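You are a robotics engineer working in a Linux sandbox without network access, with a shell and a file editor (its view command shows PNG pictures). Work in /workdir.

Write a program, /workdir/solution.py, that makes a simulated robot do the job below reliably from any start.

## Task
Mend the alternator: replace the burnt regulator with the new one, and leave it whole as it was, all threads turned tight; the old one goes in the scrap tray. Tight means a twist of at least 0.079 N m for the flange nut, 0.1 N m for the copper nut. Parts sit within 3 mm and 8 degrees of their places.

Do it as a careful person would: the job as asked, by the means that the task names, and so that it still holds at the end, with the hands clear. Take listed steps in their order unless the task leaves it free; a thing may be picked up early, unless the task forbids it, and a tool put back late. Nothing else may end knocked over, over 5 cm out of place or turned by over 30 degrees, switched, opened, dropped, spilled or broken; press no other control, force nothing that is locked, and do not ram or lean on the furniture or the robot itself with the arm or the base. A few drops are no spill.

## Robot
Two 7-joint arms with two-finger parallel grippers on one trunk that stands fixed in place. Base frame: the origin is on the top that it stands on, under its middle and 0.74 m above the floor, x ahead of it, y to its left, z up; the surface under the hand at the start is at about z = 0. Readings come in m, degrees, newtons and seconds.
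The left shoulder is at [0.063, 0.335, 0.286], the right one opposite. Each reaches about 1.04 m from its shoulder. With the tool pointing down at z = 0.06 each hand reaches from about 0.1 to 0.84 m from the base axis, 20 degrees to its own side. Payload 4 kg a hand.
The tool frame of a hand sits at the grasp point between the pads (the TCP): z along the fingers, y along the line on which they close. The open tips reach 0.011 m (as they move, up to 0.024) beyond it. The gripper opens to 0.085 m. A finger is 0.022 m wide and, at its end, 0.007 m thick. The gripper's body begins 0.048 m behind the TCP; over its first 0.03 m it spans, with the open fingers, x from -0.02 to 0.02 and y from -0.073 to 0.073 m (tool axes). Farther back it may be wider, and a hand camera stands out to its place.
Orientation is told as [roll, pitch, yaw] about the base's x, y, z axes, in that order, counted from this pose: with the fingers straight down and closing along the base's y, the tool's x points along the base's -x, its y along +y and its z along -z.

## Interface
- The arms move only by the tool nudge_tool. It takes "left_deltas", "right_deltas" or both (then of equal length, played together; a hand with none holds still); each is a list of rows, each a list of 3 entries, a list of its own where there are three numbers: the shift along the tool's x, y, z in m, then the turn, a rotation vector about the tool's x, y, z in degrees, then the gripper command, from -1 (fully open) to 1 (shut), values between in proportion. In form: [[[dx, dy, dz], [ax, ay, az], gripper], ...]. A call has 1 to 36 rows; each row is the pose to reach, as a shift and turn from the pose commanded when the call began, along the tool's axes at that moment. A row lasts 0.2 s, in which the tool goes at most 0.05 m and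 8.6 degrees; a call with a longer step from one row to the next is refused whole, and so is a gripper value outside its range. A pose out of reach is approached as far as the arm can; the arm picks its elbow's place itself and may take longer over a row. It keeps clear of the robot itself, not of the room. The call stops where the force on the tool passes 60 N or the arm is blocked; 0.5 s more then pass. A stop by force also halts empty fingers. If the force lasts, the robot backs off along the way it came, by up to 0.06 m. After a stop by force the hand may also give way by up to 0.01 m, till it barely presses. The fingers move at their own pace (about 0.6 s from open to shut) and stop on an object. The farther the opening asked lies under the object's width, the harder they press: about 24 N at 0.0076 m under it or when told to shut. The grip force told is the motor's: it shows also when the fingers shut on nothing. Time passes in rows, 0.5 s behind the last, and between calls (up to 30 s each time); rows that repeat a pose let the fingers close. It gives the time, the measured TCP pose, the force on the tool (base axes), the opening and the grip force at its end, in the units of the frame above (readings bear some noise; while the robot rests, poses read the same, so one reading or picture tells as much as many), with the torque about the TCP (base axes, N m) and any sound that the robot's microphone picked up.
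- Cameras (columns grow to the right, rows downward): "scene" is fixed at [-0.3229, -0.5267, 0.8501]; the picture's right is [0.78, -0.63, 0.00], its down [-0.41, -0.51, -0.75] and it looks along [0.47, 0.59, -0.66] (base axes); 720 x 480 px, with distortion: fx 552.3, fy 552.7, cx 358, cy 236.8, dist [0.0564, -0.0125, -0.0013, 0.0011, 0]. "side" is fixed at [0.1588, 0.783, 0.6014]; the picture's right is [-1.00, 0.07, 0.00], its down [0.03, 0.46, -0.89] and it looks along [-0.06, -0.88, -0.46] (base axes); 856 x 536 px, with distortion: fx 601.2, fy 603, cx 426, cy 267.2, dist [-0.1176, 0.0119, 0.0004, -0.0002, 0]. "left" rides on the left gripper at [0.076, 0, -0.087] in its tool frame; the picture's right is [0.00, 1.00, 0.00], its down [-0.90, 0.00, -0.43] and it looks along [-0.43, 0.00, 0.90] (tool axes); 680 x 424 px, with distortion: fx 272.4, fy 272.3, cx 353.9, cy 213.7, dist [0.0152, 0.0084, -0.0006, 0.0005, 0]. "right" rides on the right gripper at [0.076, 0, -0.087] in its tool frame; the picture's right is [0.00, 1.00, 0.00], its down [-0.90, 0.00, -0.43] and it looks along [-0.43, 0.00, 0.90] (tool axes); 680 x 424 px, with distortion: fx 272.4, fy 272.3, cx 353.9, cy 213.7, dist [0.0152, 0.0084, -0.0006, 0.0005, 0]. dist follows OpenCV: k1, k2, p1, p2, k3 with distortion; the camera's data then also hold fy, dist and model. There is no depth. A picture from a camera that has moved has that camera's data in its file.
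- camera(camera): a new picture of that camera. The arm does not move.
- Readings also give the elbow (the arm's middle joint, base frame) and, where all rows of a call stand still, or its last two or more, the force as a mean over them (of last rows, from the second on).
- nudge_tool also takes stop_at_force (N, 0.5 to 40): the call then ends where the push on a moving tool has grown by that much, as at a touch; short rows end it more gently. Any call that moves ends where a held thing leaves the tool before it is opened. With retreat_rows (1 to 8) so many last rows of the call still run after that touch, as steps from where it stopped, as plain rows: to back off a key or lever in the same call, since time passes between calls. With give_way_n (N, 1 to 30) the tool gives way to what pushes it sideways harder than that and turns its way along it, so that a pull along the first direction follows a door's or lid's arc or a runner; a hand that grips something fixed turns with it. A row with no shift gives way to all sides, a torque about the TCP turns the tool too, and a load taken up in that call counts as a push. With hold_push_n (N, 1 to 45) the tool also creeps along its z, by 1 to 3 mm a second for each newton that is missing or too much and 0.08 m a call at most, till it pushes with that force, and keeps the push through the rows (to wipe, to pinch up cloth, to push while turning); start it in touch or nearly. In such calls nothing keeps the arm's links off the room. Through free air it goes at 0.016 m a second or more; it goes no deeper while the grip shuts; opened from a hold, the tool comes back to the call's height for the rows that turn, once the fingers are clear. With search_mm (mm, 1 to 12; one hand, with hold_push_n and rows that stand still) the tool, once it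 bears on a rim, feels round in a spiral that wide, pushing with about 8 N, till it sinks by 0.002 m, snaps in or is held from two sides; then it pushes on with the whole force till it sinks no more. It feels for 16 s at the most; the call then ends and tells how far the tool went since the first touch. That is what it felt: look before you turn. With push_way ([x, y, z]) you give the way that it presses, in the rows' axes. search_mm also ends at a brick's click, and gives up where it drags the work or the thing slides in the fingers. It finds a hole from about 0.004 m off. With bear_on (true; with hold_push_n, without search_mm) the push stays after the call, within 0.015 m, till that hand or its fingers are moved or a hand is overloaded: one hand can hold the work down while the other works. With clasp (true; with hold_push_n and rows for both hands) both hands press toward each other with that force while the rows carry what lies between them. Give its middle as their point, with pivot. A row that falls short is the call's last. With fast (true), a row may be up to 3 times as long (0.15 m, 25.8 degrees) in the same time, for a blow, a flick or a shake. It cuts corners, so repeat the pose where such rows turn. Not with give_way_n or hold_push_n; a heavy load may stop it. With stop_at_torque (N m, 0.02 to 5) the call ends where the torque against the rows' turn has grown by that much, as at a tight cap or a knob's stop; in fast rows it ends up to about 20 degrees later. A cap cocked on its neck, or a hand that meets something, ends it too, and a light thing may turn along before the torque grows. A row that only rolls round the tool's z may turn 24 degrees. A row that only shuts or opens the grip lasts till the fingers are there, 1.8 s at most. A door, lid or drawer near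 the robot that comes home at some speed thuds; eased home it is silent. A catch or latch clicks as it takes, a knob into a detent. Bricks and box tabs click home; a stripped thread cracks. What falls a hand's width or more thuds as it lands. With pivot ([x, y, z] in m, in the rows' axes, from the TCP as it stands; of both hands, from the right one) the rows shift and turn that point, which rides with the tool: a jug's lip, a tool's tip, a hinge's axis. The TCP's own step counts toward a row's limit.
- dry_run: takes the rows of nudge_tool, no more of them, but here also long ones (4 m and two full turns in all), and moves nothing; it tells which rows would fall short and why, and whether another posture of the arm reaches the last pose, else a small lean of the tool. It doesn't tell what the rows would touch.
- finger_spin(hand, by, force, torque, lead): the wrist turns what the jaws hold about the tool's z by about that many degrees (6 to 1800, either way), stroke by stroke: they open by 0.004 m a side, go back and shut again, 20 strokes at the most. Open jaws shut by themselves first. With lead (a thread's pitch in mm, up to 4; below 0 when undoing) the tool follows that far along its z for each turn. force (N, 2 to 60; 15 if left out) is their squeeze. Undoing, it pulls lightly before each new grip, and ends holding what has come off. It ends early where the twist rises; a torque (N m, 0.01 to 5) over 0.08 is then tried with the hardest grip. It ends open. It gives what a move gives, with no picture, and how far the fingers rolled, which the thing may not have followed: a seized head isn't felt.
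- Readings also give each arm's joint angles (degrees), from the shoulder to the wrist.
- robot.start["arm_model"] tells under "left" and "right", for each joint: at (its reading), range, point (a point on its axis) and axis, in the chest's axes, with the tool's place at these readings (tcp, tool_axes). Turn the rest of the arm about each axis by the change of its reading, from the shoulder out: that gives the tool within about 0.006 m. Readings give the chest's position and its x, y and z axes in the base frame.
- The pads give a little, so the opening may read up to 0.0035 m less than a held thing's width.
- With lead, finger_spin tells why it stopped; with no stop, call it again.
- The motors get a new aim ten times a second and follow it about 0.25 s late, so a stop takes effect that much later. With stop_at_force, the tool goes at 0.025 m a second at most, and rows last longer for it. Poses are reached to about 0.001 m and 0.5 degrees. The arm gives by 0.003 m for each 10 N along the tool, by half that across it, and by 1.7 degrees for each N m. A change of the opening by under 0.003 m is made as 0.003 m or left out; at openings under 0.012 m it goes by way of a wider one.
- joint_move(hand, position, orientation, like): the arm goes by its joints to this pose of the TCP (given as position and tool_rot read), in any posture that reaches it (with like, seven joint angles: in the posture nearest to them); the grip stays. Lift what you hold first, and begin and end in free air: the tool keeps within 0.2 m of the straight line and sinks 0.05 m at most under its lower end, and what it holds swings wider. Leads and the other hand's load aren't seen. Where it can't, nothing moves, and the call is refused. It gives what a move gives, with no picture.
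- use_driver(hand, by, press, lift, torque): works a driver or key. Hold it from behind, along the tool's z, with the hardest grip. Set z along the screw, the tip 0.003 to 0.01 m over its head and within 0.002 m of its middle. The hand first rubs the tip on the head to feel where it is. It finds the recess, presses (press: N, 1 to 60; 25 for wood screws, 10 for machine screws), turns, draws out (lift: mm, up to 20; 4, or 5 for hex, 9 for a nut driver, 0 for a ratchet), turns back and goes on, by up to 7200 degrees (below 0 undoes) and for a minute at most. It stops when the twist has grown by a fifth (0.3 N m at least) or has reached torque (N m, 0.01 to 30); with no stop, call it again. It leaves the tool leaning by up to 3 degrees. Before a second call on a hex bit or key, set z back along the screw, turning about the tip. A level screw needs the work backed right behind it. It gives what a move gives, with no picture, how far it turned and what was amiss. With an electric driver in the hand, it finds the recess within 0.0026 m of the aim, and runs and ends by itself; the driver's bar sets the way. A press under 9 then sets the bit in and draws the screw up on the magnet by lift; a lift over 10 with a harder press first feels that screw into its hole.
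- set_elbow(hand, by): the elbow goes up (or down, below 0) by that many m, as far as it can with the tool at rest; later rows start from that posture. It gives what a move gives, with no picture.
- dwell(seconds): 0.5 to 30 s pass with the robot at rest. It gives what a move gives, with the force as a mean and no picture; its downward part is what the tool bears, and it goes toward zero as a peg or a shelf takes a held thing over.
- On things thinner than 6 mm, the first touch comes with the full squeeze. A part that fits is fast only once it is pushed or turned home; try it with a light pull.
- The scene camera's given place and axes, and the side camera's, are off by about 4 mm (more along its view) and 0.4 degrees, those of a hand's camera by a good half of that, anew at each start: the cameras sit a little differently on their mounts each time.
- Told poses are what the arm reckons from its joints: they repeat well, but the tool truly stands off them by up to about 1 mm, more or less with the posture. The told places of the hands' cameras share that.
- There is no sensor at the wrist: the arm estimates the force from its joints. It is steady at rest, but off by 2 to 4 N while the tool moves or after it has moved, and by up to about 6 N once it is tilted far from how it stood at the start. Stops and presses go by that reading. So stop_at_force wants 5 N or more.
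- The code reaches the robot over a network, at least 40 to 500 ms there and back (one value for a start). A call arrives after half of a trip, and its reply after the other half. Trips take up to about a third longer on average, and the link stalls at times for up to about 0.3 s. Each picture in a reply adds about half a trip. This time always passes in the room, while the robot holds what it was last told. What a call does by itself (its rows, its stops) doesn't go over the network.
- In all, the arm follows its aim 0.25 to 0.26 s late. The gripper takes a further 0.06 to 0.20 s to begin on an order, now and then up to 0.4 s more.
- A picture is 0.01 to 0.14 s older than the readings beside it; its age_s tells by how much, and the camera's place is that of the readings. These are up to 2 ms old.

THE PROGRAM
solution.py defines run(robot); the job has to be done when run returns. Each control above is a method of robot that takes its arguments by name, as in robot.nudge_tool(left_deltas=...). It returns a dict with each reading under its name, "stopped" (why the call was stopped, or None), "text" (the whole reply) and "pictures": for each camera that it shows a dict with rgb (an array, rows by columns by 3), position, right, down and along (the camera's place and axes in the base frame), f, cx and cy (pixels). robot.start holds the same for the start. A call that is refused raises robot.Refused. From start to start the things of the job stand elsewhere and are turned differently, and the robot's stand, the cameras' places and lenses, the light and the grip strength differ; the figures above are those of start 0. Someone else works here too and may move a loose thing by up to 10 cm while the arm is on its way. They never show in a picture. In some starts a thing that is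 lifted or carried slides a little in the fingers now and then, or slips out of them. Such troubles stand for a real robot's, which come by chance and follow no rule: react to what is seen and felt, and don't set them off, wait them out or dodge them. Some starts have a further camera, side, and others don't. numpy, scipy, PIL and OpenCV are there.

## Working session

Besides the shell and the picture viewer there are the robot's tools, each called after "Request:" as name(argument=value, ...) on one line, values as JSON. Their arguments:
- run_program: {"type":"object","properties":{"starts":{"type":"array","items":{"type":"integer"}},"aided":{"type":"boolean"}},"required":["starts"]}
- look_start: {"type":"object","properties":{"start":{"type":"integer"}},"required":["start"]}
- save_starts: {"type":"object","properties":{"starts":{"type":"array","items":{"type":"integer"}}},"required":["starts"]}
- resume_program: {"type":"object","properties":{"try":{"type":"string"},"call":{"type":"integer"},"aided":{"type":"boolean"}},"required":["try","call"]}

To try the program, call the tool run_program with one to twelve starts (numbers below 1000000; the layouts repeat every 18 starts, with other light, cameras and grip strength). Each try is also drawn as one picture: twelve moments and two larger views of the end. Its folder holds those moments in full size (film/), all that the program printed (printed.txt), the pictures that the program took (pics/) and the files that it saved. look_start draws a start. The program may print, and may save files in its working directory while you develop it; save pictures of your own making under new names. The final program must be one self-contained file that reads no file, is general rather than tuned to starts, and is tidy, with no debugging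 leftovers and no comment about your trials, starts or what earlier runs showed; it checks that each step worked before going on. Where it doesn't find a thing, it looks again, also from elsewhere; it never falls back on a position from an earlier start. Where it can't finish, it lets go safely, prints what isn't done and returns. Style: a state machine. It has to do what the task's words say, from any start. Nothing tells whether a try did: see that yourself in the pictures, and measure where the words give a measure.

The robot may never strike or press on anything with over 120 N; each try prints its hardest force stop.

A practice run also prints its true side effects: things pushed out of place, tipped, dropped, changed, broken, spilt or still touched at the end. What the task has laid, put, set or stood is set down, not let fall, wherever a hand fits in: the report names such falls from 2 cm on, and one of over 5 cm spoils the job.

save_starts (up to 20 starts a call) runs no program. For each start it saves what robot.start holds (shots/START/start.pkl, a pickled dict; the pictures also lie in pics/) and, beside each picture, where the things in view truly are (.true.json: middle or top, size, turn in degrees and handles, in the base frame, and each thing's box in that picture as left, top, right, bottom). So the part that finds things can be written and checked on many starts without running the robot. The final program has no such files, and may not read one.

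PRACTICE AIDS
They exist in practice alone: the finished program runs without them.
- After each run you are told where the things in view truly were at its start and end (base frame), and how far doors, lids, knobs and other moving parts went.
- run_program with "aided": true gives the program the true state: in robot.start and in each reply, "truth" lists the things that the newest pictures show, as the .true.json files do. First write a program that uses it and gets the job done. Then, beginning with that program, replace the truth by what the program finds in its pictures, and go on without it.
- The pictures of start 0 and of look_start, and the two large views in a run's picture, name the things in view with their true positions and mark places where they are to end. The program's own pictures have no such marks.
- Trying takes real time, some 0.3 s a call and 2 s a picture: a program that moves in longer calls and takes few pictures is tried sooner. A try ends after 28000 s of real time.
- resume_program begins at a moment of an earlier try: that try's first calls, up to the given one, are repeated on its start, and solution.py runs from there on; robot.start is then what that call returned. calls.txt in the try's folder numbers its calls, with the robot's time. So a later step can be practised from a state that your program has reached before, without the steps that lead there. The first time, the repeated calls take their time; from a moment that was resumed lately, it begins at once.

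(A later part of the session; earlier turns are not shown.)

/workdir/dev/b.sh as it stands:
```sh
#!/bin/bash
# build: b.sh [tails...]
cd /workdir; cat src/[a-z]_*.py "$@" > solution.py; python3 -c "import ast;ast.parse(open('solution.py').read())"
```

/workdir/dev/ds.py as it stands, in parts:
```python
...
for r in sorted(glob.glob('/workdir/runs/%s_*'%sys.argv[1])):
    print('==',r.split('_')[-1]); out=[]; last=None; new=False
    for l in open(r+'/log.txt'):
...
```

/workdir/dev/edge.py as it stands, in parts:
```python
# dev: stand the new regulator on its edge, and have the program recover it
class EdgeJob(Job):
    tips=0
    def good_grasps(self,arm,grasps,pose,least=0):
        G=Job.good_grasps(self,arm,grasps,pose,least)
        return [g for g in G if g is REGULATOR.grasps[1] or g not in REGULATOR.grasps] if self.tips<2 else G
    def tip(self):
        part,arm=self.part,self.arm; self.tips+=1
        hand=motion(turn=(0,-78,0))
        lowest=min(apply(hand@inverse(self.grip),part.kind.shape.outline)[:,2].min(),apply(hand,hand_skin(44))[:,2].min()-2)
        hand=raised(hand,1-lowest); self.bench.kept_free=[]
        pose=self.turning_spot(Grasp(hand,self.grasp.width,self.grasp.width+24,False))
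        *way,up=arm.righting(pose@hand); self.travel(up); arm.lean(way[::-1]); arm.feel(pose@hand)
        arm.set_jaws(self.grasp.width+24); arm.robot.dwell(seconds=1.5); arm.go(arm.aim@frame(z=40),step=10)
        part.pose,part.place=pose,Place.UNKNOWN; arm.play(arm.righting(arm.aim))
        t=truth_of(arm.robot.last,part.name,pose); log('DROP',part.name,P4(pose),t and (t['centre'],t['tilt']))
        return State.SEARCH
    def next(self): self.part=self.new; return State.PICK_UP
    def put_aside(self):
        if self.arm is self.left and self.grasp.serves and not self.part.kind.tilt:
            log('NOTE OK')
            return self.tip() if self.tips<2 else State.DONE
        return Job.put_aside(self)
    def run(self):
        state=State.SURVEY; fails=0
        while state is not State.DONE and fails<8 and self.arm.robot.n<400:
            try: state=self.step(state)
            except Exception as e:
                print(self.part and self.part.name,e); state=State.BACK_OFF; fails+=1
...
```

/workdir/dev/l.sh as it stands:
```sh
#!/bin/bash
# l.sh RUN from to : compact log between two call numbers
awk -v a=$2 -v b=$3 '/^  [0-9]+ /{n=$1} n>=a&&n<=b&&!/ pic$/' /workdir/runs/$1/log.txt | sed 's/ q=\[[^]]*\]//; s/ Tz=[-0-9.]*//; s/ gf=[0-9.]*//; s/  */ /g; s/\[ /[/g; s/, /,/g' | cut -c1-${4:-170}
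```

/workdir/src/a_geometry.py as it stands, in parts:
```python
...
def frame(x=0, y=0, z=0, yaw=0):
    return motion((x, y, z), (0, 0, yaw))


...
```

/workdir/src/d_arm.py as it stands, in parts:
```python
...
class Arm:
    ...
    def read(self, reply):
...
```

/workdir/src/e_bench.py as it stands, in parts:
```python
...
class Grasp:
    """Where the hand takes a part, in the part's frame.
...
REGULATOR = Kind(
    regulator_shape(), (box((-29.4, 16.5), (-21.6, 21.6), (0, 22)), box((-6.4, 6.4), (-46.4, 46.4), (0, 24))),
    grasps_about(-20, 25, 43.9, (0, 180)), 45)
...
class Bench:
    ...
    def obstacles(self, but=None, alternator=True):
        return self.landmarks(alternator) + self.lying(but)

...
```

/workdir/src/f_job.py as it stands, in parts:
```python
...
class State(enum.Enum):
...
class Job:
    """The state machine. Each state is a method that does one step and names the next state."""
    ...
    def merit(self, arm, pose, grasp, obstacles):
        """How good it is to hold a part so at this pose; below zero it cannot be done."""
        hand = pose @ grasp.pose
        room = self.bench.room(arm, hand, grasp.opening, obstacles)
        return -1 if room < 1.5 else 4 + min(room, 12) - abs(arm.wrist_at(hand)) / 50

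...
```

Request:
resume_program(try="038_start124", call=351, aided=true)

```text
start 124: the program ran to its end; ended at 956 s after 54 calls; force stops 0; side effects: al cover is still touched; picture: runs/039_start124/film.png
truly, at the start (base frame, m): new regulator middle [0.252, 0.059, 0.012], turned 74.0 degrees; alternator cover middle [0.15, 0.07, 0.153], turned -90.0 degrees; insulating bush middle [0.185, 0.1, 0.167], turned -90.0 degrees; flange nut middle [0.124, 0.11, 0.165], turned -90.0 degrees; flange nut middle [0.124, 0.03, 0.165], turned -90.0 degrees; copper nut middle [0.185, 0.1, 0.177], turned -90.0 degrees; burnt regulator middle [0.117, 0.07, 0.146], turned -90.0 degrees; scrap top [0.206, -0.132, 0.004], turned -105.0 degrees; alternator leaflet middle [0.439, 0.004, 0.133], turned -88.0 degrees; bearing cap middle [0.385, -0.26, 0.01], turned -92.0 degrees; scrap tray middle [0.206, -0.132, 0.015], turned -105.0 degrees
truly, at the end (base frame, m): new regulator middle [0.252, 0.059, 0.012], turned 74.0 degrees; slip ring guard middle [0.148, 0.07, 0.146], turned -90.0 degrees; alternator cover middle [0.321, 0.337, 0.044], turned -71.0 degrees; insulating bush middle [0.089, -0.088, 0.006], turned -48.0 degrees; flange nut middle [0.077, -0.139, 0.004], turned 29.0 degrees; flange nut middle [0.068, -0.189, 0.004], turned 90.0 degrees; copper nut middle [0.285, -0.011, 0.005], turned -13.0 degrees; burnt regulator middle [0.117, 0.07, 0.146], turned -90.0 degrees; scrap top [0.206, -0.132, 0.004], turned -105.0 degrees; alternator leaflet middle [0.44, 0.003, 0.133], turned -89.0 degrees; clear lid middle [0.19, -0.495, 0.032], turned -90.0 degrees; camshaft rest middle [0.273, 0.745, 0.02], turned 0.0 degrees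; fuse board leaflet middle [0.424, -0.75, 0.133], turned -90.0 degrees; camshaft middle [0.218, 0.745, 0.041], turned 0.0 degrees
end PICK_UP alternator cover 956
```

```bash
cd /workdir; ls -t runs | head -2; python3 dev/ds.py 039
```

```text
039_start124
038_start127
== start124Traceback (most recent call last):
  File "/workdir/dev/ds.py", line 8, in <module>
    out.append('@%s'%n); new=False
                     ^
NameError: name 'n' is not defined
```

```bash
cd /workdir && sed -i "s/out=\[\]; last=None; new=False/out=[]; last=None; new=False; n='0'/" dev/ds.py && python3 dev/ds.py 039; dev/l.sh 039_start124 28 54 150
```

```text
== start124

 alternator cov @0 {180:1.61 (484,396,0) T180 d1} < HAND < OK
 28 [895] l 1 [474.5 332.1 51.6 -8.6] w=3.3 F=[0.6,0.2,2.2] T abs [484. 394. 0. 110.] tilt 180 
 29 [897] l 5 [474.1 332.4 72. -8.6] w=3.3 F=[0.5,0.2,-0.8] T abs [484. 395. 20. 110.] tilt 180 
STATE HAND_OVER alternator cover 180 call 29 t 897 cpu 273
 31 [902] l 21 [380.6 0. 440.1 0. ] w=3.3 F=[-0.6,1.6,2.1] T abs [380. 63. 387. 118.] tilt 179 
 32 [906] l 13 [380.4 0.2 440.6 0.1] w=3.3 F=[1.7,1.5,1.3] T [-0.8 150.4 -29. 89.9] tilt 90 
 33 [909] r 13 [404.9 -128.4 378.4 19.9] w=85.2 F=[0.9,0.6,-1.2] T abs [380. -27. 290. 90.] tilt 90 
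 34 [913] r 15 [380.7 -63.2 378.3 19.8] w=85.2 F=[1.8,0.8,-0.1] T [11.3 -88.4 -33. 70.2] tilt 90 
 35 [915] r 1 [380.9 -63.3 378. 19.7] w=27.6 F=[2.0,0.7,-0.2] T [11.3 -87. -33.4 70.3] tilt 90 
 36 [916] l 1 [380.1 0.3 440.8 0.2] w=40.8 F=[0.5,1.8,2.3] T [-0.2 149.7 -28.1 89.8] tilt 90 
 37 [920] l 14 [299.4 520.6 418.9 3.4] w=40.8 F=[1.4,0.3,1.2] T abs [380. -27. 291. 90.] tilt 90 
 38 [923] r 13 [380.1 0. 440.8 0.1] w=27.6 F=[-0.3,-1.0,-2.8] T [11. 0.1 -84.8 62.9] tilt 19 
STATE PUT_ASIDE alternator cover 0.0 call 38 t 923 cpu 273
 40 [929] r 19 [321.2 336.5 96.3 -45.4] w=27.6 F=[1.3,1.0,-1.4] T [20.2 0.4 -58.9 64.4] tilt 1 
 41 [931] r 9 [321.7 337.2 61.3 -45.4] w=27.6 F=[0.5,1.2,0.4] T [19.8 0.2 -58. 64.4] tilt 0 
 42 [932] r 1 [321.8 336.6 59.9 -45.4] w=41.7 F=[0.3,0.8,-1.1] T [18.8 0.5 -56.9 64.4] tilt 0 
 43 [934] r 4 [322. 336.6 106. -45.4] w=41.7 F=[0.9,1.0,-1.2] T [34.3 0.4 -100.3 64.4] tilt 0 
 sight alternator cover 0.0 1.41 vs guess [0.8 -1.1 0. 0. 0. 4.4] vs true [0.8 -1.5 0. 0.3] tilt 0
STATE PICK_UP alternator cover 0.0 call 44 t 934 cpu 273
 46 [943] r 34 [300.9 -520.5 419.5 -3.6] w=85.2 F=[0.1,3.3,-0.4] T abs [321. 338. 0. 19.] tilt 0 
 48 [947] l 16 [322.7 336.7 100.9 -40.7] w=40.8 F=[1.0,0.7,2.1] T [-2.1 -0.7 -100.9 59.7] tilt 0 
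 sight alternator cover 0.0 1.70 vs guess [0.1 0.2 0. 0. 0. 0.1] vs true [0.8 -1.3 0. 0.4] tilt 0
 51 [950] l 4 [322.2 337.5 86.2 -40.6] w=40.8 F=[0.2,1.2,3.3] T [-1.2 -0.9 -86.2 59.6] tilt 0 
 52 [952] l 7 [321.7 336.8 56.2 -40.6] w=40.8 F=[0.7,1.3,2.0] T [-1.3 0.7 -56.2 59.6] tilt 0 
 53 [953] l 1 [321.9 336.7 56.4 -40.7] w=27.9 F=[0.9,1.8,2.1] T [-1.5 0.7 -56.4 59.7] tilt 0 
 54 [956] l 6 [322.1 336.5 76.2 -40.7] w=27.9 F=[0.4,0.7,-0.2] T [-1.2 -0.1 -56.2 59.7] tilt 0 
NOTE OK
END t 955.5
```

Request:
resume_program(try="038_start125", call=131, aided=true)

```text
start 125: the program ran to its end; ended at 634 s after 142 calls; force stops 0; side effects: none; picture: runs/040_start125/film.png
truly, at the start (base frame, m): new regulator middle [0.05, -0.12, 0.012], turned -113.0 degrees; alternator cover middle [0.2, 0.02, 0.153], turned -90.0 degrees; insulating bush middle [0.235, 0.05, 0.167], turned -90.0 degrees; flange nut middle [0.174, 0.06, 0.165], turned -90.0 degrees; flange nut middle [0.174, -0.02, 0.165], turned -90.0 degrees; copper nut middle [0.235, 0.05, 0.177], turned -90.0 degrees; burnt regulator middle [0.167, 0.02, 0.146], turned -90.0 degrees; scrap top [0.196, -0.183, 0.004], turned -173.0 degrees; alternator leaflet middle [0.45, -0.021, 0.133], turned -74.0 degrees
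truly, at the end (base frame, m): new regulator middle [0.05, -0.12, 0.012], turned -113.0 degrees; slip ring guard middle [0.198, 0.02, 0.146], turned -90.0 degrees; alternator cover middle [0.2, 0.02, 0.153], turned -90.0 degrees; insulating bush middle [0.264, 0.163, 0.006], turned -75.0 degrees; flange nut middle [0.595, 0.233, 0.006], turned -103.0 degrees; flange nut middle [0.174, -0.02, 0.165], turned -90.0 degrees; copper nut middle [0.32, -0.116, 0.005], turned -2.0 degrees; burnt regulator middle [0.167, 0.02, 0.146], turned -90.0 degrees; scrap top [0.196, -0.183, 0.004], turned -173.0 degrees; alternator leaflet middle [0.45, -0.021, 0.133], turned -74.0 degrees; clear lid middle [0.24, -0.545, 0.032], turned -90.0 degrees; grey relay middle [0.105, -0.55, 0.026], turned -90.0 degrees; black relay middle [0.105, -0.61, 0.026], turned -90.0 degrees
end SEARCH flange nut 634
```

Request:
resume_program(try="038_start130", call=257, aided=true)

```text
start 130: the program ran to its end; ended at 897 s after 176 calls; force stops 0; side effects: none; picture: runs/041_start130/film.png
truly, at the start (base frame, m): new regulator middle [0.053, -0.154, 0.012], turned 113.0 degrees; alternator cover middle [0.2, 0.12, 0.153], turned -90.0 degrees; insulating bush middle [0.235, 0.15, 0.167], turned -90.0 degrees; flange nut middle [0.174, 0.16, 0.165], turned -90.0 degrees; flange nut middle [0.174, 0.08, 0.165], turned -90.0 degrees; copper nut middle [0.235, 0.15, 0.177], turned -90.0 degrees; burnt regulator middle [0.167, 0.12, 0.146], turned -90.0 degrees; scrap top [0.186, -0.1, 0.004], turned -90.0 degrees; alternator leaflet middle [0.435, 0.202, 0.133], turned -91.0 degrees
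truly, at the end (base frame, m): new regulator middle [0.053, -0.154, 0.012], turned 113.0 degrees; alternator cover middle [0.2, 0.12, 0.153], turned -90.0 degrees; insulating bush middle [0.52, -0.072, 0.006], turned -90.0 degrees; flange nut middle [0.085, -0.094, 0.004], turned -60.0 degrees; flange nut middle [0.148, -0.167, 0.008], turned -18.0 degrees; copper nut middle [0.295, -0.027, 0.005], turned -14.0 degrees; burnt regulator middle [0.167, 0.12, 0.146], turned -90.0 degrees; scrap top [0.186, -0.103, 0.004], turned -91.0 degrees; scrap tray middle [0.186, -0.103, 0.015], turned -91.0 degrees; grey relay middle [0.105, -0.45, 0.026], turned -90.0 degrees; green relay middle [0.045, -0.45, 0.026], turned -90.0 degrees; clear lid middle [0.24, -0.445, 0.032], turned -90.0 degrees; relay block middle [0.075, -0.48, 0.009], turned -90.0 degrees; black relay middle [0.105, -0.51, 0.026], turned -90.0 degrees; bearing cap middle [0.435, -0.21, 0.01], turned -92.0 degrees; black relay middle [0.045, -0.51, 0.026], turned -90.0 degrees
end SEARCH flange nut 897
```

Request:
resume_program(try="038_start128", call=365, aided=true)

```text
start 128: the program ran to its end; ended at 789 s after 97 calls; force stops 0; side effects: none; picture: runs/042_start128/film.png
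truly, at the start (base frame, m): new regulator middle [0.062, 0.169, 0.012], turned -63.0 degrees; alternator cover middle [0.2, 0.12, 0.153], turned -90.0 degrees; insulating bush middle [0.235, 0.15, 0.167], turned -90.0 degrees; flange nut middle [0.174, 0.16, 0.165], turned -90.0 degrees; flange nut middle [0.174, 0.08, 0.165], turned -90.0 degrees; copper nut middle [0.235, 0.15, 0.177], turned -90.0 degrees; burnt regulator middle [0.167, 0.12, 0.146], turned -90.0 degrees; scrap top [0.136, -0.122, 0.004], turned -73.0 degrees; alternator leaflet middle [0.438, 0.127, 0.133], turned -98.0 degrees; bearing cap middle [0.435, -0.21, 0.01], turned -92.0 degrees; scrap tray middle [0.136, -0.122, 0.015], turned -73.0 degrees
truly, at the end (base frame, m): new regulator middle [0.062, 0.169, 0.012], turned -63.0 degrees; slip ring guard middle [0.198, 0.12, 0.146], turned -90.0 degrees; alternator cover middle [0.2, 0.12, 0.153], turned -90.0 degrees; insulating bush middle [0.268, -0.118, 0.006], turned -105.0 degrees; flange nut middle [0.266, 0.167, 0.01], turned 128.0 degrees; flange nut middle [0.174, 0.08, 0.165], turned -90.0 degrees; copper nut middle [0.235, 0.499, 0.005], turned 27.0 degrees; burnt regulator middle [0.167, 0.12, 0.146], turned -90.0 degrees; scrap top [0.136, -0.122, 0.004], turned -73.0 degrees; scrap tray middle [0.136, -0.122, 0.015], turned -73.0 degrees; alternator leaflet middle [0.438, 0.127, 0.133], turned -98.0 degrees; clear lid middle [0.24, -0.445, 0.032], turned -90.0 degrees; fuse board leaflet middle [0.474, -0.7, 0.133], turned -90.0 degrees; black relay middle [0.105, -0.51, 0.026], turned -90.0 degrees; grey relay middle [0.105, -0.45, 0.026], turned -90.0 degrees
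end SEARCH flange nut 788
```

Request:
resume_program(try="038_start127", call=64, aided=true)

```text
start 127: the program ran to its end; ended at 301 s after 84 calls; force stops 0; side effects: al battery nut is still touched; picture: runs/043_start127/film.png
truly, at the start (base frame, m): new regulator middle [0.085, -0.047, 0.012], turned 88.0 degrees; slip ring guard middle [0.198, 0.12, 0.146], turned -90.0 degrees; alternator cover middle [0.2, 0.12, 0.153], turned -90.0 degrees; insulating bush middle [0.235, 0.15, 0.167], turned -90.0 degrees; flange nut middle [0.174, 0.16, 0.165], turned -90.0 degrees; flange nut middle [0.174, 0.08, 0.165], turned -90.0 degrees; copper nut middle [0.235, 0.15, 0.177], turned -90.0 degrees; burnt regulator middle [0.167, 0.12, 0.146], turned -90.0 degrees; scrap top [0.235, -0.103, 0.004], turned -80.0 degrees; alternator leaflet middle [0.458, 0.039, 0.133], turned -80.0 degrees; bearing cap middle [0.435, -0.21, 0.01], turned -92.0 degrees
truly, at the end (base frame, m): new regulator middle [0.085, -0.047, 0.012], turned 88.0 degrees; slip ring guard middle [0.198, 0.12, 0.146], turned -90.0 degrees; alternator cover middle [0.2, 0.12, 0.153], turned -90.0 degrees; insulating bush middle [0.234, 0.15, 0.167], turned -90.0 degrees; flange nut middle [0.174, 0.16, 0.165], turned -90.0 degrees; flange nut middle [0.174, 0.08, 0.165], turned -90.0 degrees; copper nut middle [0.317, 0.055, 0.025], turned -102.0 degrees; burnt regulator middle [0.167, 0.12, 0.146], turned -90.0 degrees; scrap top [0.235, -0.103, 0.004], turned -80.0 degrees; alternator leaflet middle [0.458, 0.039, 0.133], turned -80.0 degrees; scrap tray middle [0.235, -0.103, 0.015], turned -80.0 degrees; bearing cap middle [0.435, -0.21, 0.01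], turned -92.0 degrees; clear lid middle [0.24, -0.445, 0.032], turned -90.0 degrees; fuse board leaflet middle [0.474, -0.7, 0.133], turned -90.0 degrees; black relay middle [0.105, -0.51, 0.026], turned -90.0 degrees; grey relay middle [0.105, -0.45, 0.026], turned -90.0 degrees
end PICK_UP copper nut 301
```

Request:
resume_program(try="038_start127", call=443, aided=true)

```text
start 127: the program ran to its end; ended at 1155 s after 150 calls; force stops 0; side effects: al nut is still touched; picture: runs/044_start127/film.png
truly, at the start (base frame, m): new regulator middle [0.085, -0.047, 0.012], turned 88.0 degrees; slip ring guard middle [0.198, 0.12, 0.146], turned -90.0 degrees; alternator cover middle [0.2, 0.12, 0.153], turned -90.0 degrees; insulating bush middle [0.235, 0.15, 0.167], turned -90.0 degrees; flange nut middle [0.174, 0.16, 0.165], turned -90.0 degrees; flange nut middle [0.174, 0.08, 0.165], turned -90.0 degrees; copper nut middle [0.235, 0.15, 0.177], turned -90.0 degrees; burnt regulator middle [0.167, 0.12, 0.146], turned -90.0 degrees; scrap top [0.235, -0.103, 0.004], turned -80.0 degrees; alternator leaflet middle [0.458, 0.039, 0.133], turned -80.0 degrees; bearing cap middle [0.435, -0.21, 0.01], turned -92.0 degrees
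truly, at the end (base frame, m): new regulator middle [0.085, -0.047, 0.012], turned 88.0 degrees; slip ring guard middle [0.198, 0.12, 0.146], turned -90.0 degrees; alternator cover middle [0.2, 0.12, 0.153], turned -90.0 degrees; insulating bush middle [0.235, 0.151, 0.167], turned -117.0 degrees; flange nut middle [0.059, -0.128, 0.004], turned 149.0 degrees; flange nut middle [0.333, 0.463, 0.024], turned -104.0 degrees; copper nut middle [0.223, 0.127, 0.166], turned 67.0 degrees; burnt regulator middle [0.167, 0.12, 0.146], turned -90.0 degrees; scrap top [0.235, -0.103, 0.004], turned -80.0 degrees; camshaft rest middle [0.323, 0.795, 0.02], turned 0.0 degrees; camshaft middle [0.268, 0.795, 0.041], turned 0.0 degrees; clear lid middle [0.24, -0.445, 0.032], turned -90.0 degrees; fuse board leaflet middle [0.474, -0.7, 0.133], turned -90.0 degrees; black relay middle [0.105, -0.51, 0.026], turned -90.0 degrees; grey relay middle [0.105, -0.45, 0.026], turned -90.0 degrees; alternator leaflet middle [0.458, 0.039, 0.133], turned -80.0 degrees
end PICK_UP flange nut 1155
```

```bash
cd /workdir; for r in 040 041 042 043 044; do python3 dev/ds.py $r; done
```

```text
== start125

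 flange nut @0 {104:0.93 (218,137,0) T105 d1} < < TURN !is now the measured one) !is not to be found
== start130

 flange nut @0 {0.0:1.54 (156,-164,4) T0 d1} < !fingers have not taken it {0.0:1.42 (148,-166,4) T0 d1} < !hand can get at it {0.0:1.27 (148,-167,4) T0 d0} < !hand can get at it !is not to be found
== start128

 flange nut @0 !is not to be found
== start127

 copper nut @0 {0.0:1.82 (231,132,161) T0 d2} < !fingers have not taken it {0.0:1.45 (227,137,161) T0 d3} < < OK
== start127

 flange nut @0 {104:0.94 (229,-249,0) T99 d3} < TURN {0.0:1.33 (335,461,0) T0 d1} < OK
```

```bash
cd /workdir && n=$(grep -n "STATE TURN_OVER" runs/040_start125/log.txt | head -1 | cut -d: -f1); sed -n "$((n-3)),$((n+32))p" runs/040_start125/log.txt | grep -v "pic$" | sed 's/ Tz=[-0-9.]*//; s/ gf=[0-9.]*//; s/  */ /g; s/\[ /[/g; s/, /,/g' | cut -c1-330; echo; dev/l.sh 041_start130 18 45 170
```

```text
 60 [484] l 8 [334. -170.4 26.4 -88.2] w=27.6 F=[0.2,1.2,1.0] q=[52,54,-18,78,19,51,14] T [-1.4 -0.9 -29.4 8.2] tilt 96 
 61 [486] l 1 [334.1 -170.5 26.8 -88.2] w=12.8 F=[0.3,1.1,1.3] q=[52,54,-18,78,19,51,14] T [-0.5 -0. -29.8 5.2] tilt 96 
 62 [488] l 5 [333.7 -170.8 46.6 -88.2] w=12.8 F=[-0.7,-0.1,-0.5] q=[51,52,-19,77,19,53,14] T [-0.8 0.4 -30.6 5.2] tilt 96 
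STATE TURN_OVER flange nut 104 call 62 t 488 cpu 20
 65 [495] l 25 [447.2 352.2 219.9 45.2] w=0.0 F=[1.2,-1.1,-0.1] q=[8,16,14,105,-5,60,-37] T abs [603. 202. 9. 45.] tilt 110 stopped in row 25 (left hand): the held thing left the tool; the commanded pose is now the measured one ['heard: thud']
PRINT flange nut the arm has not got there (stopped in row 25 (left hand): the held thing left the tool; the commanded pose is now the measured one)
NOTE HAND [([0.603,0.202,0.019],-45.0,110),([0.174,-0.02,0.165],-90.0,0)]
STATE BACK_OFF flange nut 104 call 65 t 495 cpu 20
 66 [496] l 1 [447.3 352.1 220. 45.2] w=28.1 F=[1.2,-1.0,0.4] q=[8,16,14,105,-5,60,-37] T abs [595. 233. -4. -13.] tilt 103 
 67 [498] l 4 [446.8 352.2 264.8 45.2] w=28.1 F=[0.2,0.0,0.0] q=[8,13,14,100,-4,68,-38] T abs [595. 233. -4. -13.] tilt 103 
STATE SEARCH flange nut 104 call 67 t 498 cpu 20
 69 [501] l 9 [379.4 347. 220.4 3.1] w=28.1 F=[0.1,1.2,0.0] q=[4,8,9,116,-1,56,2] T abs [595. 233. -4. -13.] tilt 103 
 72 [504] l 6 [451.9 408.7 219.9 11.4] w=28.1 F=[-0.7,-1.1,0.7] q=[-2,18,13,103,-4,60,5] T abs [595. 233. -4. -13.] tilt 103 
 75 [507] l 8 [310.8 403.1 219.6 16.2] w=28.1 F=[1.8,0.6,0.0] q=[-3,0,14,124,0,56,1] T abs [595. 233. -4. -13.] tilt 103 
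 78 [510] l 7 [309.4 290. 220.1 -9.1] w=28.1 F=[0.0,0.8,-0.1] q=[10,-1,1,125,0,56,0] T abs [174. -20. 161. 0.] tilt 0 
 81 [513] l 8 [451.5 286.9 219.5 -6.3] w=28.1 F=[-0.2,-0.7,-0.8] q=[8,17,3,104,-1,60,1] T abs [595. 233. -4. -13.] tilt 103 
 places [[311.0,419.0,0.0],[307.0,341.0,0.0],[337.0,337.0,0.0],[187.0,347.0,0.0],[197.0,345.0,0.0],[169.0,401.0,0.0]] true [([595,233,6],103),([174,-20,165],0)]
 84 [528] l 15 [299.7 400.3 71.6 59.4] w=28.1 F=[0.3,-0.3,0.9] q=[-6,21,12,141,-12,19,-30] T abs [595. 233. -4. -13.] tilt 103 
 rests 1 [(104,0.2,[311.0,419.0,0.0,-75.0]),(0.0,0.0,[311.0,419.0,0.0,-75.0]),(180,0.0,[311.0,419.0,0.0,-75.0])] bare True true ([595,233,6],103)
 87 [532] l 6 [292.1 326.7 71.1 42.5] w=28.1 F=[1.1,0.3,0.7] q=[6,20,7,144,-9,16,-33] T abs [595. 233. -4. -13.] tilt 103 
 rests 1 [(104,0.2,[307.0,341.0,0.0,-101.0]),(0.0,0.0,[307.0,341.0,0.0,-101.0]),(180,0.0,[307.0,341.0,0.0,-101.0])] bare True true ([595,233,6],103)
 90 [536] l 9 [316.4 336.6 71.7 1.7] w=28.1 F=[0.1,-1.7,1.4] q=[-4,21,-3,139,4,19,-5] T abs [595. 233. -4. -13.] tilt 103 
 rests 1 [(104,0.2,[337.0,337.0,0.0,-94.0]),(180,0.01,[337.0,337.0,0.0,-94.0]),(0.0,0.0,[337.0,337.0,0.0,-94.0])] bare True true ([595,233,6],103)
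 93 [539] l 8 [241.3 354.1 182. 7.5] w=28.1 F=[0.6,-1.4,0.9] q=[-10,-6,-2,139,0,48,1] T abs [174. -20. 161. 0.] tilt 0 
 rests 1 [(104,0.21,[187.0,347.0,0.0,-102.0]),(0.0,0.02,[187.0,347.0,0.0,-102.0]),(180,0.02,[187.0,347.0,0.0,-102.0])] bare True true ([174,-20,165],0)
 96 [542] l 4 [251.7 351.7 181.7 6.2] w=28.1 F=[0.2,-1.0,0.1] q=[-10,-5,-3,138,0,47,1] T abs [174. -20. 161. 0.] tilt 0 

 places [[155.0,-165.0,4.0],[67.0,147.0,0.0],[67.0,83.0,0.0],[15.0,177.0,0.0],[329.0,155.0,0.0],[65.0,97.0,0.0]] true [([85,-94,4],0),([155,-164,8],0)]
 20 [608] l 12 [150.3 -143.7 75.2 -79.3] w=23.9 F=[0.1,0.8,0.7] T [20.9 1.1 -71.2 123.3] tilt 0 
 rests 1 [(0.0,1.54,[156.0,-164.0,4.0,0.0]),(104,1.2,[158.0,-166.0,4.0,-146.0])] bare False true ([155,-164,8],0)
STATE PICK_UP flange nut 0.0 call 21 t 608 cpu 16
 23 [612] l 5 [168.8 -157.9 77.6 -89.9] w=18.0 F=[0.0,0.7,-0.8] T [6.1 -0.8 -74.9 133.9] tilt 0 
 sight flange nut 0.0 1.72 vs guess [0.1 -0.2 0. 0. 0. 0. ] vs true [1.3 -0.4 0. 0. ] tilt 0
 26 [614] l 4 [166. -158.1 62.8 -89.9] w=18.0 F=[-0.6,0.7,-0.3] T [5.9 -0.7 -59.8 133.9] tilt 0 
 27 [616] l 8 [161.3 -158.1 32.9 -89.9] w=18.0 F=[-0.7,0.9,-0.6] T [5.9 -1.2 -29.6 133.9] tilt 0 
 28 [617] l 1 [161. -158.7 35.4 -89.9] w=0.0 F=[0.1,0.7,2.0] T [8.2 -6.4 -33. 161.9] tilt 0 
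PRINT flange nut the fingers have not taken it
NOTE LOOSE [([0.085,-0.094,0.004],-60.0,0),([0.149,-0.167,0.008],-18.0,0)]
STATE BACK_OFF flange nut 0.0 call 28 t 617 cpu 17
 29 [619] l 1 [161.1 -158.5 35.5 -89.9] w=18.0 F=[-0.3,0.6,-2.1] T [8.5 -7.5 -33.3 161.9] tilt 0 
 30 [620] l 4 [160.8 -158.2 78.5 -89.9] w=18.0 F=[-0.2,-0.1,-1.7] T [8.8 0.2 -75.6 161.9] tilt 0 
STATE SEARCH flange nut 0.0 call 30 t 620 cpu 17
 32 [623] l 8 [143.8 -99.5 220.1 -79. ] w=18.0 F=[-0.6,-0.7,-0.4] T abs [148. -167. 4. 72.] tilt 0 
 35 [625] l 6 [232.9 -103.3 219.5 -68.4] w=18.0 F=[-0.2,0.7,0.3] T abs [148. -167. 4. 72.] tilt 0 
 38 [627] l 7 [140.7 -0.4 220.2 -76.1] w=18.0 F=[-0.2,0.1,-0.2] T abs [85. -94. 0. 30.] tilt 0 
 41 [629] l 7 [55.9 -98.6 220. -90.6] w=18.0 F=[0.3,2.5,1.1] T [-4.1 29.1 -220. 120.6] tilt 0 
 44 [632] l 7 [146.2 -198.9 219.3 -80.9] w=18.0 F=[-0.9,0.8,-0.3] T [-30.8 7.2 -215.3 152.9] tilt 0 
 places [[149.0,-167.0,4.0],[85.0,-159.0,0.0],[111.0,-89.0,0.0],[83.0,147.0,0.0],[9.0,193.0,0.0],[31.0,-51.0,0.0]] true [([85,-94,4],0),([148,-167,8],0)]
```

```bash
cd /workdir && sed -i 's/g is REGULATOR.grasps\[1\]/g is REGULATOR.grasps[0]/; s/self.arm.robot.n<400/self.arm.robot.n<260/' dev/edge.py && dev/b.sh dev/log.py dev/edge.py
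```

```text
(no output)
```

Request:
run_program(starts=[123,129], aided=true)

```text
start 123: the program ran to its end; ended at 837 s after 280 calls; force stops 0; side effects: none; picture: runs/045_start123/film.png
truly, at the start (base frame, m): new regulator middle [0.084, -0.097, 0.012], turned -74.0 degrees; alternator cover middle [0.2, 0.12, 0.153], turned -90.0 degrees; insulating bush middle [0.235, 0.15, 0.167], turned -90.0 degrees; flange nut middle [0.174, 0.16, 0.165], turned -90.0 degrees; flange nut middle [0.174, 0.08, 0.165], turned -90.0 degrees; copper nut middle [0.235, 0.15, 0.177], turned -90.0 degrees; burnt regulator middle [0.167, 0.12, 0.146], turned -90.0 degrees; scrap top [0.234, -0.102, 0.004], turned -125.0 degrees; alternator leaflet middle [0.453, 0.245, 0.133], turned -88.0 degrees; bearing cap middle [0.435, -0.21, 0.01], turned -92.0 degrees; scrap tray middle [0.234, -0.102, 0.015], turned -125.0 degrees
truly, at the end (base frame, m): new regulator middle [0.326, -0.118, 0.019], turned -61.0 degrees; alternator cover middle [0.2, 0.12, 0.153], turned -90.0 degrees; insulating bush middle [0.235, 0.15, 0.167], turned -90.0 degrees; flange nut middle [0.174, 0.16, 0.165], turned -90.0 degrees; flange nut middle [0.174, 0.08, 0.165], turned -90.0 degrees; copper nut middle [0.235, 0.15, 0.177], turned -90.0 degrees; burnt regulator middle [0.167, 0.12, 0.146], turned -90.0 degrees; scrap top [0.234, -0.102, 0.004], turned -125.0 degrees; bearing cap middle [0.435, -0.21, 0.01], turned -92.0 degrees; scrap tray middle [0.234, -0.102, 0.015], turned -125.0 degrees; clear lid middle [0.24, -0.445, 0.032], turned -90.0 degrees; alternator leaflet middle [0.453, 0.245, 0.133], turned -88.0 degrees; fuse board leaflet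 middle [0.474, -0.7, 0.133], turned -90.0 degrees; grey relay middle [0.105, -0.45, 0.026], turned -90.0 degrees; black relay middle [0.105, -0.51, 0.026], turned -90.0 degrees
end SEARCH new regulator 836

start 129: the program ran to its end; ended at 787 s after 244 calls; force stops 0; side effects: al regulator is still touched; picture: runs/045_start129/film.png
truly, at the start (base frame, m): new regulator middle [0.028, -0.14, 0.012], turned 155.0 degrees; alternator cover middle [0.2, 0.12, 0.153], turned -90.0 degrees; insulating bush middle [0.235, 0.15, 0.167], turned -90.0 degrees; flange nut middle [0.174, 0.16, 0.165], turned -90.0 degrees; flange nut middle [0.174, 0.08, 0.165], turned -90.0 degrees; copper nut middle [0.235, 0.15, 0.177], turned -90.0 degrees; burnt regulator middle [0.167, 0.12, 0.146], turned -90.0 degrees; scrap top [0.237, -0.097, 0.004], turned -100.0 degrees; alternator leaflet middle [0.462, 0.085, 0.133], turned -81.0 degrees; scrap tray middle [0.237, -0.097, 0.015], turned -100.0 degrees; bearing cap middle [0.435, -0.21, 0.01], turned -92.0 degrees
truly, at the end (base frame, m): new regulator middle [0.336, -0.295, 0.032], turned 180.0 degrees; alternator cover middle [0.2, 0.12, 0.153], turned -90.0 degrees; insulating bush middle [0.235, 0.15, 0.167], turned -90.0 degrees; flange nut middle [0.174, 0.16, 0.165], turned -90.0 degrees; flange nut middle [0.174, 0.08, 0.165], turned -90.0 degrees; copper nut middle [0.235, 0.15, 0.177], turned -90.0 degrees; burnt regulator middle [0.167, 0.12, 0.146], turned -90.0 degrees; scrap top [0.237, -0.097, 0.004], turned -100.0 degrees; bearing cap middle [0.435, -0.21, 0.01], turned -92.0 degrees; clear lid middle [0.24, -0.445, 0.032], turned -90.0 degrees; scrap tray middle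 [0.237, -0.097, 0.015], turned -100.0 degrees; grey relay middle [0.105, -0.45, 0.026], turned -90.0 degrees; black relay middle [0.105, -0.51, 0.026], turned -90.0 degrees; relay block middle [0.075, -0.48, 0.009], turned -90.0 degrees; green relay middle [0.045, -0.45, 0.026], turned -90.0 degrees; black relay middle [0.045, -0.51, 0.026], turned -90.0 degrees
end PUT_ASIDE new regulator 787
```

```bash
cd /workdir; python3 dev/ds.py 045; grep -h DROP runs/045_*/log.txt
```

```text
== start123
< !it does not come off {0.0:1.53 (88,-95,0) T0 d6} < !is now the measured one) {0.0:1.64 (76,-95,0) T0 d5} < < OK 
 new regulator {0.0:1.47 (342,-26,0) T0 d6} < < OK 
 new regulator
== start129
< OK 
 new regulator {0.0:1.04 (355,-97,1) T0 d7} < OK 
 new regulator {90:1.26 (255,-53,9) T90 d7} < TURN {0.0:1.41 (336,-302,0) T0 d8} < OK
DROP new regulator [448. -80.   0.  30.] ([0.423, -0.095, 0.205], 12)
DROP new regulator [448. -80.   0.  30.] ([0.423, -0.094, 0.21], 12)
DROP new regulator [ 336. -272.    0.  -90.] ([0.336, -0.242, 0.208], 12)
DROP new regulator [ 336. -272.    0.  -90.] ([0.337, -0.243, 0.207], 10)
```

```bash
cd /workdir && dev/l.sh 045_start123 26 40 170 | head -24; grep "rests\|places\|PRINT" runs/045_start123/log.txt | tail -8 | cut -c1-260; grep "rests" runs/045_start129/log.txt | tail -4 | cut -c1-260; grep "STATE" runs/045_start129/log.txt | tail -9
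```

```text
 26 [44] l 19 [215.9 118.3 220.1 -176.6] w=85.3 F=[-1.0,3.7,-1.4] 
 find yellow 4 [232.5 -102.5 0. -36. ] 0.93
 find blue 4 [89.5 -98. 0. 15. ] 0.81
SURVEY [199.2 119.1 0. -0. ] [455. 245. 0. 2.] [232.5 -102.5 0. -36. ] [89.5 -98. 0. 15. ] [-0.5 -0.1 4.5]
STATE PICK_UP new regulator 0.0 call 27 t 44 cpu 14
 29 [60] l 20 [85.5 -106.3 69.4 -75.1] w=57.3 F=[-0.1,3.3,-0.1] T [-9.3 7.1 -69.5 91.1] tilt 0 
 sight new regulator 0.0 1.50 vs guess [0.4 2.3 0. 0. 0. 1.2] vs true [-0.9 -0.5 0. 0.2] tilt 0
 32 [62] l 4 [85.4 -104.2 54.6 -73.8] w=57.3 F=[-0.9,3.7,0.2] T [-7.3 7.2 -54.6 89.8] tilt 0 
 33 [64] l 7 [85.4 -104.2 24.5 -73.8] w=57.3 F=[1.5,2.4,1.3] T [-7.3 7.1 -24.5 89.8] tilt 0 
 34 [66] l 1 [84.9 -104.1 24.7 -73.8] w=46.5 F=[1.3,2.5,0.9] T [-7.3 6.6 -24.7 89.8] tilt 0 
 35 [67] l 5 [84.8 -104.5 45.4 -73.8] w=22.9 F=[2.9,3.1,3.1] T [-8.7 7. -45.4 89.8] tilt 0 stopped in row 5 (left hand): the held thing left the tool; the commanded pose 
 36 [68] l 8 [85.1 -104.8 46.5 -73.8] w=0.0 F=[2.1,1.4,0.3] T [-9.4 6. -46.5 90.8] tilt 0 stopped in row 3 (left hand): the force on the tool changed by as much as was as
 37 [70] l 1 [85. -104.6 46.4 -73.8] w=58.0 F=[2.2,1.9,-0.7] T [-9.2 6. -46.4 90.8] tilt 0 
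 38 [71] l 4 [84.9 -103.8 91.2 -73.8] w=58.0 F=[0.9,1.5,0.3] T [-8.4 5.8 -91.2 90.8] tilt 0 
PRINT new regulator it does not come off
NOTE HAND [([0.082,-0.096,0.012],-73.0,0)]
STATE BACK_OFF new regulator 0.0 call 38 t 71 cpu 15
 39 [72] l 1 [84.8 -103.9 91.3 -73.8] w=58.0 F=[1.0,1.3,0.4] T [-8.5 6.1 -91.3 90.8] tilt 0 
 40 [74] l 4 [85. -104.2 136.7 -73.8] w=58.0 F=[-0.1,3.8,-0.1] T [-9. 6. -136.7 90.8] tilt 0 
STATE SEARCH new regulator 0.0 call 40 t 74 cpu 15
    rests 2 [(90, 0.57, [328.0, -99.0, 32.0, 37.0]), (0.0, 0.55, [324.0, -108.0, 37.0, 59.0]), (180, 0.54, [324.0, -100.0, 55.0, 59.0]), (90, 0.52, [326.0, -91.0, 23.0, -74.0])] bare True true ([330, -108, 60], 12)
    rests 1 [] bare True true ([326, -118, 19], 135)
    rests 1 [] bare True true ([326, -118, 19], 135)
    rests 1 [] bare True true ([326, -118, 19], 135)
    rests 1 [(90, 0.75, [335.0, -120.0, 0.0, 34.0]), (90, 0.6, [338.0, -124.0, 0.0, 34.0]), (180, 0.53, [342.0, -115.0, 0.0, 112.0]), (0.0, 0.5, [334.0, -120.0, 0.0, 25.0])] bare True true ([326, -118, 19], 135)
    rests 2 [(90, 0.57, [335.0, -120.0, 0.0, 34.0]), (90, 0.48, [338.0, -124.0, 0.0, 34.0]), (180, 0.44, [342.0, -115.0, 0.0, 112.0]), (0.0, 0.4, [334.0, -120.0, 0.0, 25.0])] bare True true ([326, -118, 19], 135)
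    rests 3 [(90, 0.43, [335.0, -120.0, 0.0, 34.0]), (180, 0.42, [342.0, -115.0, 0.0, 112.0]), (90, 0.37, [338.0, -124.0, 0.0, 34.0]), (0.0, 0.37, [334.0, -120.0, 0.0, 25.0])] bare True true ([326, -118, 19], 135)
    rests 3 [(180, 1.11, [317.0, -121.0, 12.0, 125.0]), (0.0, 0.66, [318.0, -123.0, 18.0, -145.0]), (90, 0.43, [335.0, -120.0, 0.0, 34.0]), (90, 0.37, [338.0, -124.0, 0.0, 34.0])] bare True true ([326, -118, 19], 135)
    rests 2 [(90, 0.64, [256.0, -49.0, 4.0, 137.0]), (90, 0.57, [249.0, -57.0, 4.0, 134.0]), (0.0, 0.52, [256.0, -47.0, 4.0, 138.0])] bare False true ([250, -58, 30], 90)
    rests 3 [(90, 0.67, [249.0, -61.0, 4.0, -46.0]), (90, 0.58, [246.0, -57.0, 4.0, -50.0]), (180, 0.53, [260.0, -52.0, 4.0, 47.0]), (0.0, 0.47, [256.0, -47.0, 4.0, 138.0])] bare False true ([250, -58, 30], 90)
    rests 3 [(90, 1.26, [255.0, -53.0, 9.0, -43.0]), (90, 0.87, [260.0, -48.0, 5.0, -43.0]), (0.0, 0.47, [256.0, -47.0, 4.0, 138.0])] bare False true ([250, -58, 30], 90)
    rests 1 [(0.0, 1.41, [336.0, -302.0, 0.0, -90.0]), (180, 0.74, [336.0, -297.0, 0.0, 178.0]), (90, 0.63, [336.0, -304.0, 0.0, 83.0]), (90, 0.61, [334.0, -307.0, 0.0, 72.0])] bare True true ([336, -294, 12], 0)
STATE SEARCH new regulator 0.0 call 49 t 97 cpu 15
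STATE PICK_UP new regulator 0.0 call 82 t 254 cpu 525
STATE PUT_ASIDE new regulator 0.0 call 90 t 298 cpu 525
STATE SEARCH new regulator 0.0 call 104 t 328 cpu 526
STATE PICK_UP new regulator 90 call 185 t 637 cpu 1253
STATE TURN_OVER new regulator 90 call 193 t 681 cpu 1253
STATE SEARCH new regulator 90 call 206 t 707 cpu 1253
STATE PICK_UP new regulator 0.0 call 232 t 772 cpu 1276
STATE PUT_ASIDE new regulator 0.0 call 240 t 787 cpu 1277
```

```bash
cd /workdir && dev/b.sh dev/log.py tmp/res_tail.py
```

```text
(no output)
```

Request:
resume_program(try="038_start130", call=1094, aided=true)

```text
start 130: the program ran to its end; ended at 2357 s after 6 calls; force stops 0; side effects: none; picture: runs/046_start130/film.png
truly, at the start (base frame, m): new regulator middle [0.053, -0.154, 0.012], turned 113.0 degrees; alternator cover middle [0.2, 0.12, 0.153], turned -90.0 degrees; insulating bush middle [0.235, 0.15, 0.167], turned -90.0 degrees; flange nut middle [0.174, 0.16, 0.165], turned -90.0 degrees; flange nut middle [0.174, 0.08, 0.165], turned -90.0 degrees; copper nut middle [0.235, 0.15, 0.177], turned -90.0 degrees; burnt regulator middle [0.167, 0.12, 0.146], turned -90.0 degrees; scrap top [0.186, -0.1, 0.004], turned -90.0 degrees; alternator leaflet middle [0.435, 0.202, 0.133], turned -91.0 degrees
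truly, at the end (base frame, m): new regulator middle [0.046, -0.146, 0.012], turned 112.0 degrees; slip ring guard middle [0.115, -0.174, 0.018], turned -19.0 degrees; alternator cover middle [0.296, 0.033, 0.024], turned -74.0 degrees; insulating bush middle [0.52, -0.072, 0.006], turned -90.0 degrees; flange nut middle [0.061, -0.104, 0.004], turned -49.0 degrees; flange nut middle [0.132, -0.183, 0.008], turned -48.0 degrees; copper nut middle [0.295, -0.028, 0.005], turned -14.0 degrees; burnt regulator middle [0.167, 0.12, 0.146], turned -90.0 degrees; scrap top [0.145, -0.12, 0.004], turned -76.0 degrees; scrap tray middle [0.145, -0.12, 0.015], turned -76.0 degrees; alternator leaflet middle [0.453, 0.242, 0.133], turned -88.0 degrees; clear lid middle [0.24, -0.445, 0.032], turned -90.0 degrees; fuse board leaflet middle [0.474, -0.7, 0.133], turned -90.0 degrees; black relay middle [0.105, -0.51, 0.026], turned -90.0 degrees; grey relay middle [0.105, -0.45, 0.026], turned -90.0 degrees
end NEXT new regulator 2357
```

```bash
cd /workdir; python3 dev/ds.py 046; grep "STATE\|rests" runs/046_*/log.txt | cut -c1-220 | tail -20
```

```text
== start130

 new regulator @0 OK
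STATE SEARCH new regulator 0.0 call 3 t 2355 cpu 1
```

```bash
cd /workdir && python3 - <<'E'
s=open('dev/edge.py').read()
s=s.replace("""        G=Job.good_grasps(self,arm,grasps,pose,least)
        return [g for g in G if g is REGULATOR.grasps[0] or g not in REGULATOR.grasps] if self.tips<2 else G""",
"""        if self.tips<1 and grasps is REGULATOR.grasps and arm is self.left and self.merit(arm,pose,NOSE,self.bench.obstacles(but=self.part))>0: return [NOSE]
        return Job.good_grasps(self,arm,grasps,pose,least)""").replace("class EdgeJob","NOSE=Grasp(frame(21,0,27),14,26)\nclass EdgeJob").replace("return self.tip() if self.tips<2 else State.DONE","if self.grasp is NOSE or self.tips: return self.tip() if self.tips<1 else State.DONE").replace("turn=(0,-78,0)","turn=(0,-84,0)").replace("n<260","n<200")
open('dev/edge2.py','w').write(s)
E
dev/b.sh dev/log.py dev/edge2.py
```

```text
(no output)
```

Request:
run_program(starts=[126,128], aided=true)

```text
start 126: the program ran to its end; ended at 309 s after 202 calls; force stops 0; side effects: al regulator is still touched; picture: runs/047_start126/film.png
truly, at the start (base frame, m): new regulator middle [0.009, -0.135, 0.012], turned 38.0 degrees; alternator cover middle [0.15, 0.07, 0.153], turned -90.0 degrees; insulating bush middle [0.185, 0.1, 0.167], turned -90.0 degrees; flange nut middle [0.124, 0.11, 0.165], turned -90.0 degrees; flange nut middle [0.124, 0.03, 0.165], turned -90.0 degrees; copper nut middle [0.185, 0.1, 0.177], turned -90.0 degrees; burnt regulator middle [0.117, 0.07, 0.146], turned -90.0 degrees; scrap top [0.154, -0.165, 0.004], turned -100.0 degrees; alternator leaflet middle [0.423, 0.047, 0.133], turned -106.0 degrees; bearing cap middle [0.385, -0.26, 0.01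], turned -92.0 degrees
truly, at the end (base frame, m): new regulator middle [0.211, -0.327, 0.032], turned 15.0 degrees; alternator cover middle [0.15, 0.07, 0.153], turned -90.0 degrees; insulating bush middle [0.185, 0.1, 0.167], turned -90.0 degrees; flange nut middle [0.124, 0.11, 0.165], turned -90.0 degrees; flange nut middle [0.124, 0.03, 0.165], turned -90.0 degrees; copper nut middle [0.185, 0.1, 0.177], turned -90.0 degrees; burnt regulator middle [0.117, 0.07, 0.146], turned -90.0 degrees; scrap top [0.154, -0.165, 0.004], turned -100.0 degrees; clear lid middle [0.19, -0.495, 0.032], turned -90.0 degrees; scrap tray middle [0.154, -0.165, 0.015], turned -100.0 degrees; bearing cap middle [0.385, -0.26, 0.01], turned -92.0 degrees; grey relay middle [0.055, -0.5, 0.026], turned -90.0 degrees; relay block middle [0.025, -0.53, 0.009], turned -90.0 degrees; black relay middle [0.055, -0.56, 0.026], turned -90.0 degrees; green relay middle [-0.005, -0.5, 0.026], turned -90.0 degrees; black relay middle [-0.005, -0.56, 0.026], turned -90.0 degrees
end PICK_UP new regulator 309

start 128: the program ran to its end; ended at 550 s after 200 calls; force stops 0; side effects: none; picture: runs/047_start128/film.png
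truly, at the start (base frame, m): new regulator middle [0.062, 0.169, 0.012], turned -63.0 degrees; alternator cover middle [0.2, 0.12, 0.153], turned -90.0 degrees; insulating bush middle [0.235, 0.15, 0.167], turned -90.0 degrees; flange nut middle [0.174, 0.16, 0.165], turned -90.0 degrees; flange nut middle [0.174, 0.08, 0.165], turned -90.0 degrees; copper nut middle [0.235, 0.15, 0.177], turned -90.0 degrees; burnt regulator middle [0.167, 0.12, 0.146], turned -90.0 degrees; scrap top [0.136, -0.122, 0.004], turned -73.0 degrees; alternator leaflet middle [0.438, 0.127, 0.133], turned -98.0 degrees; bearing cap middle [0.435, -0.21, 0.01], turned -92.0 degrees; scrap tray middle [0.136, -0.122, 0.015], turned -73.0 degrees
truly, at the end (base frame, m): new regulator middle [0.242, -0.049, 0.012], turned 120.0 degrees; alternator cover middle [0.2, 0.12, 0.153], turned -90.0 degrees; insulating bush middle [0.235, 0.15, 0.167], turned -90.0 degrees; flange nut middle [0.174, 0.16, 0.165], turned -90.0 degrees; flange nut middle [0.174, 0.08, 0.165], turned -90.0 degrees; copper nut middle [0.235, 0.15, 0.177], turned -90.0 degrees; burnt regulator middle [0.167, 0.12, 0.146], turned -90.0 degrees; scrap top [0.136, -0.122, 0.004], turned -73.0 degrees; scrap tray middle [0.136, -0.122, 0.015], turned -73.0 degrees; alternator leaflet middle [0.438, 0.127, 0.133], turned -98.0 degrees; clear lid middle [0.24, -0.445, 0.032], turned -90.0 degrees; grey relay middle [0.105, -0.45, 0.026], turned -90.0 degrees
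end PUT_ASIDE new regulator 550
```

```bash
cd /workdir; python3 dev/ds.py 047; grep -h DROP runs/047_*/log.txt
```

```text
== start126
< OK < OK < OK < OK < OK < OK < OK < OK < OK < OK < OK < OK <
== start128
< < !the fingers have met something {0.0:1.24 (239,-49,0) T0 d5} < < !the fingers have met something {0.0:1.22 (238,-50,0) T0 d4} < < !the fingers have met something {0.0:1.22 (238,-49,0) T0 d5} <
```

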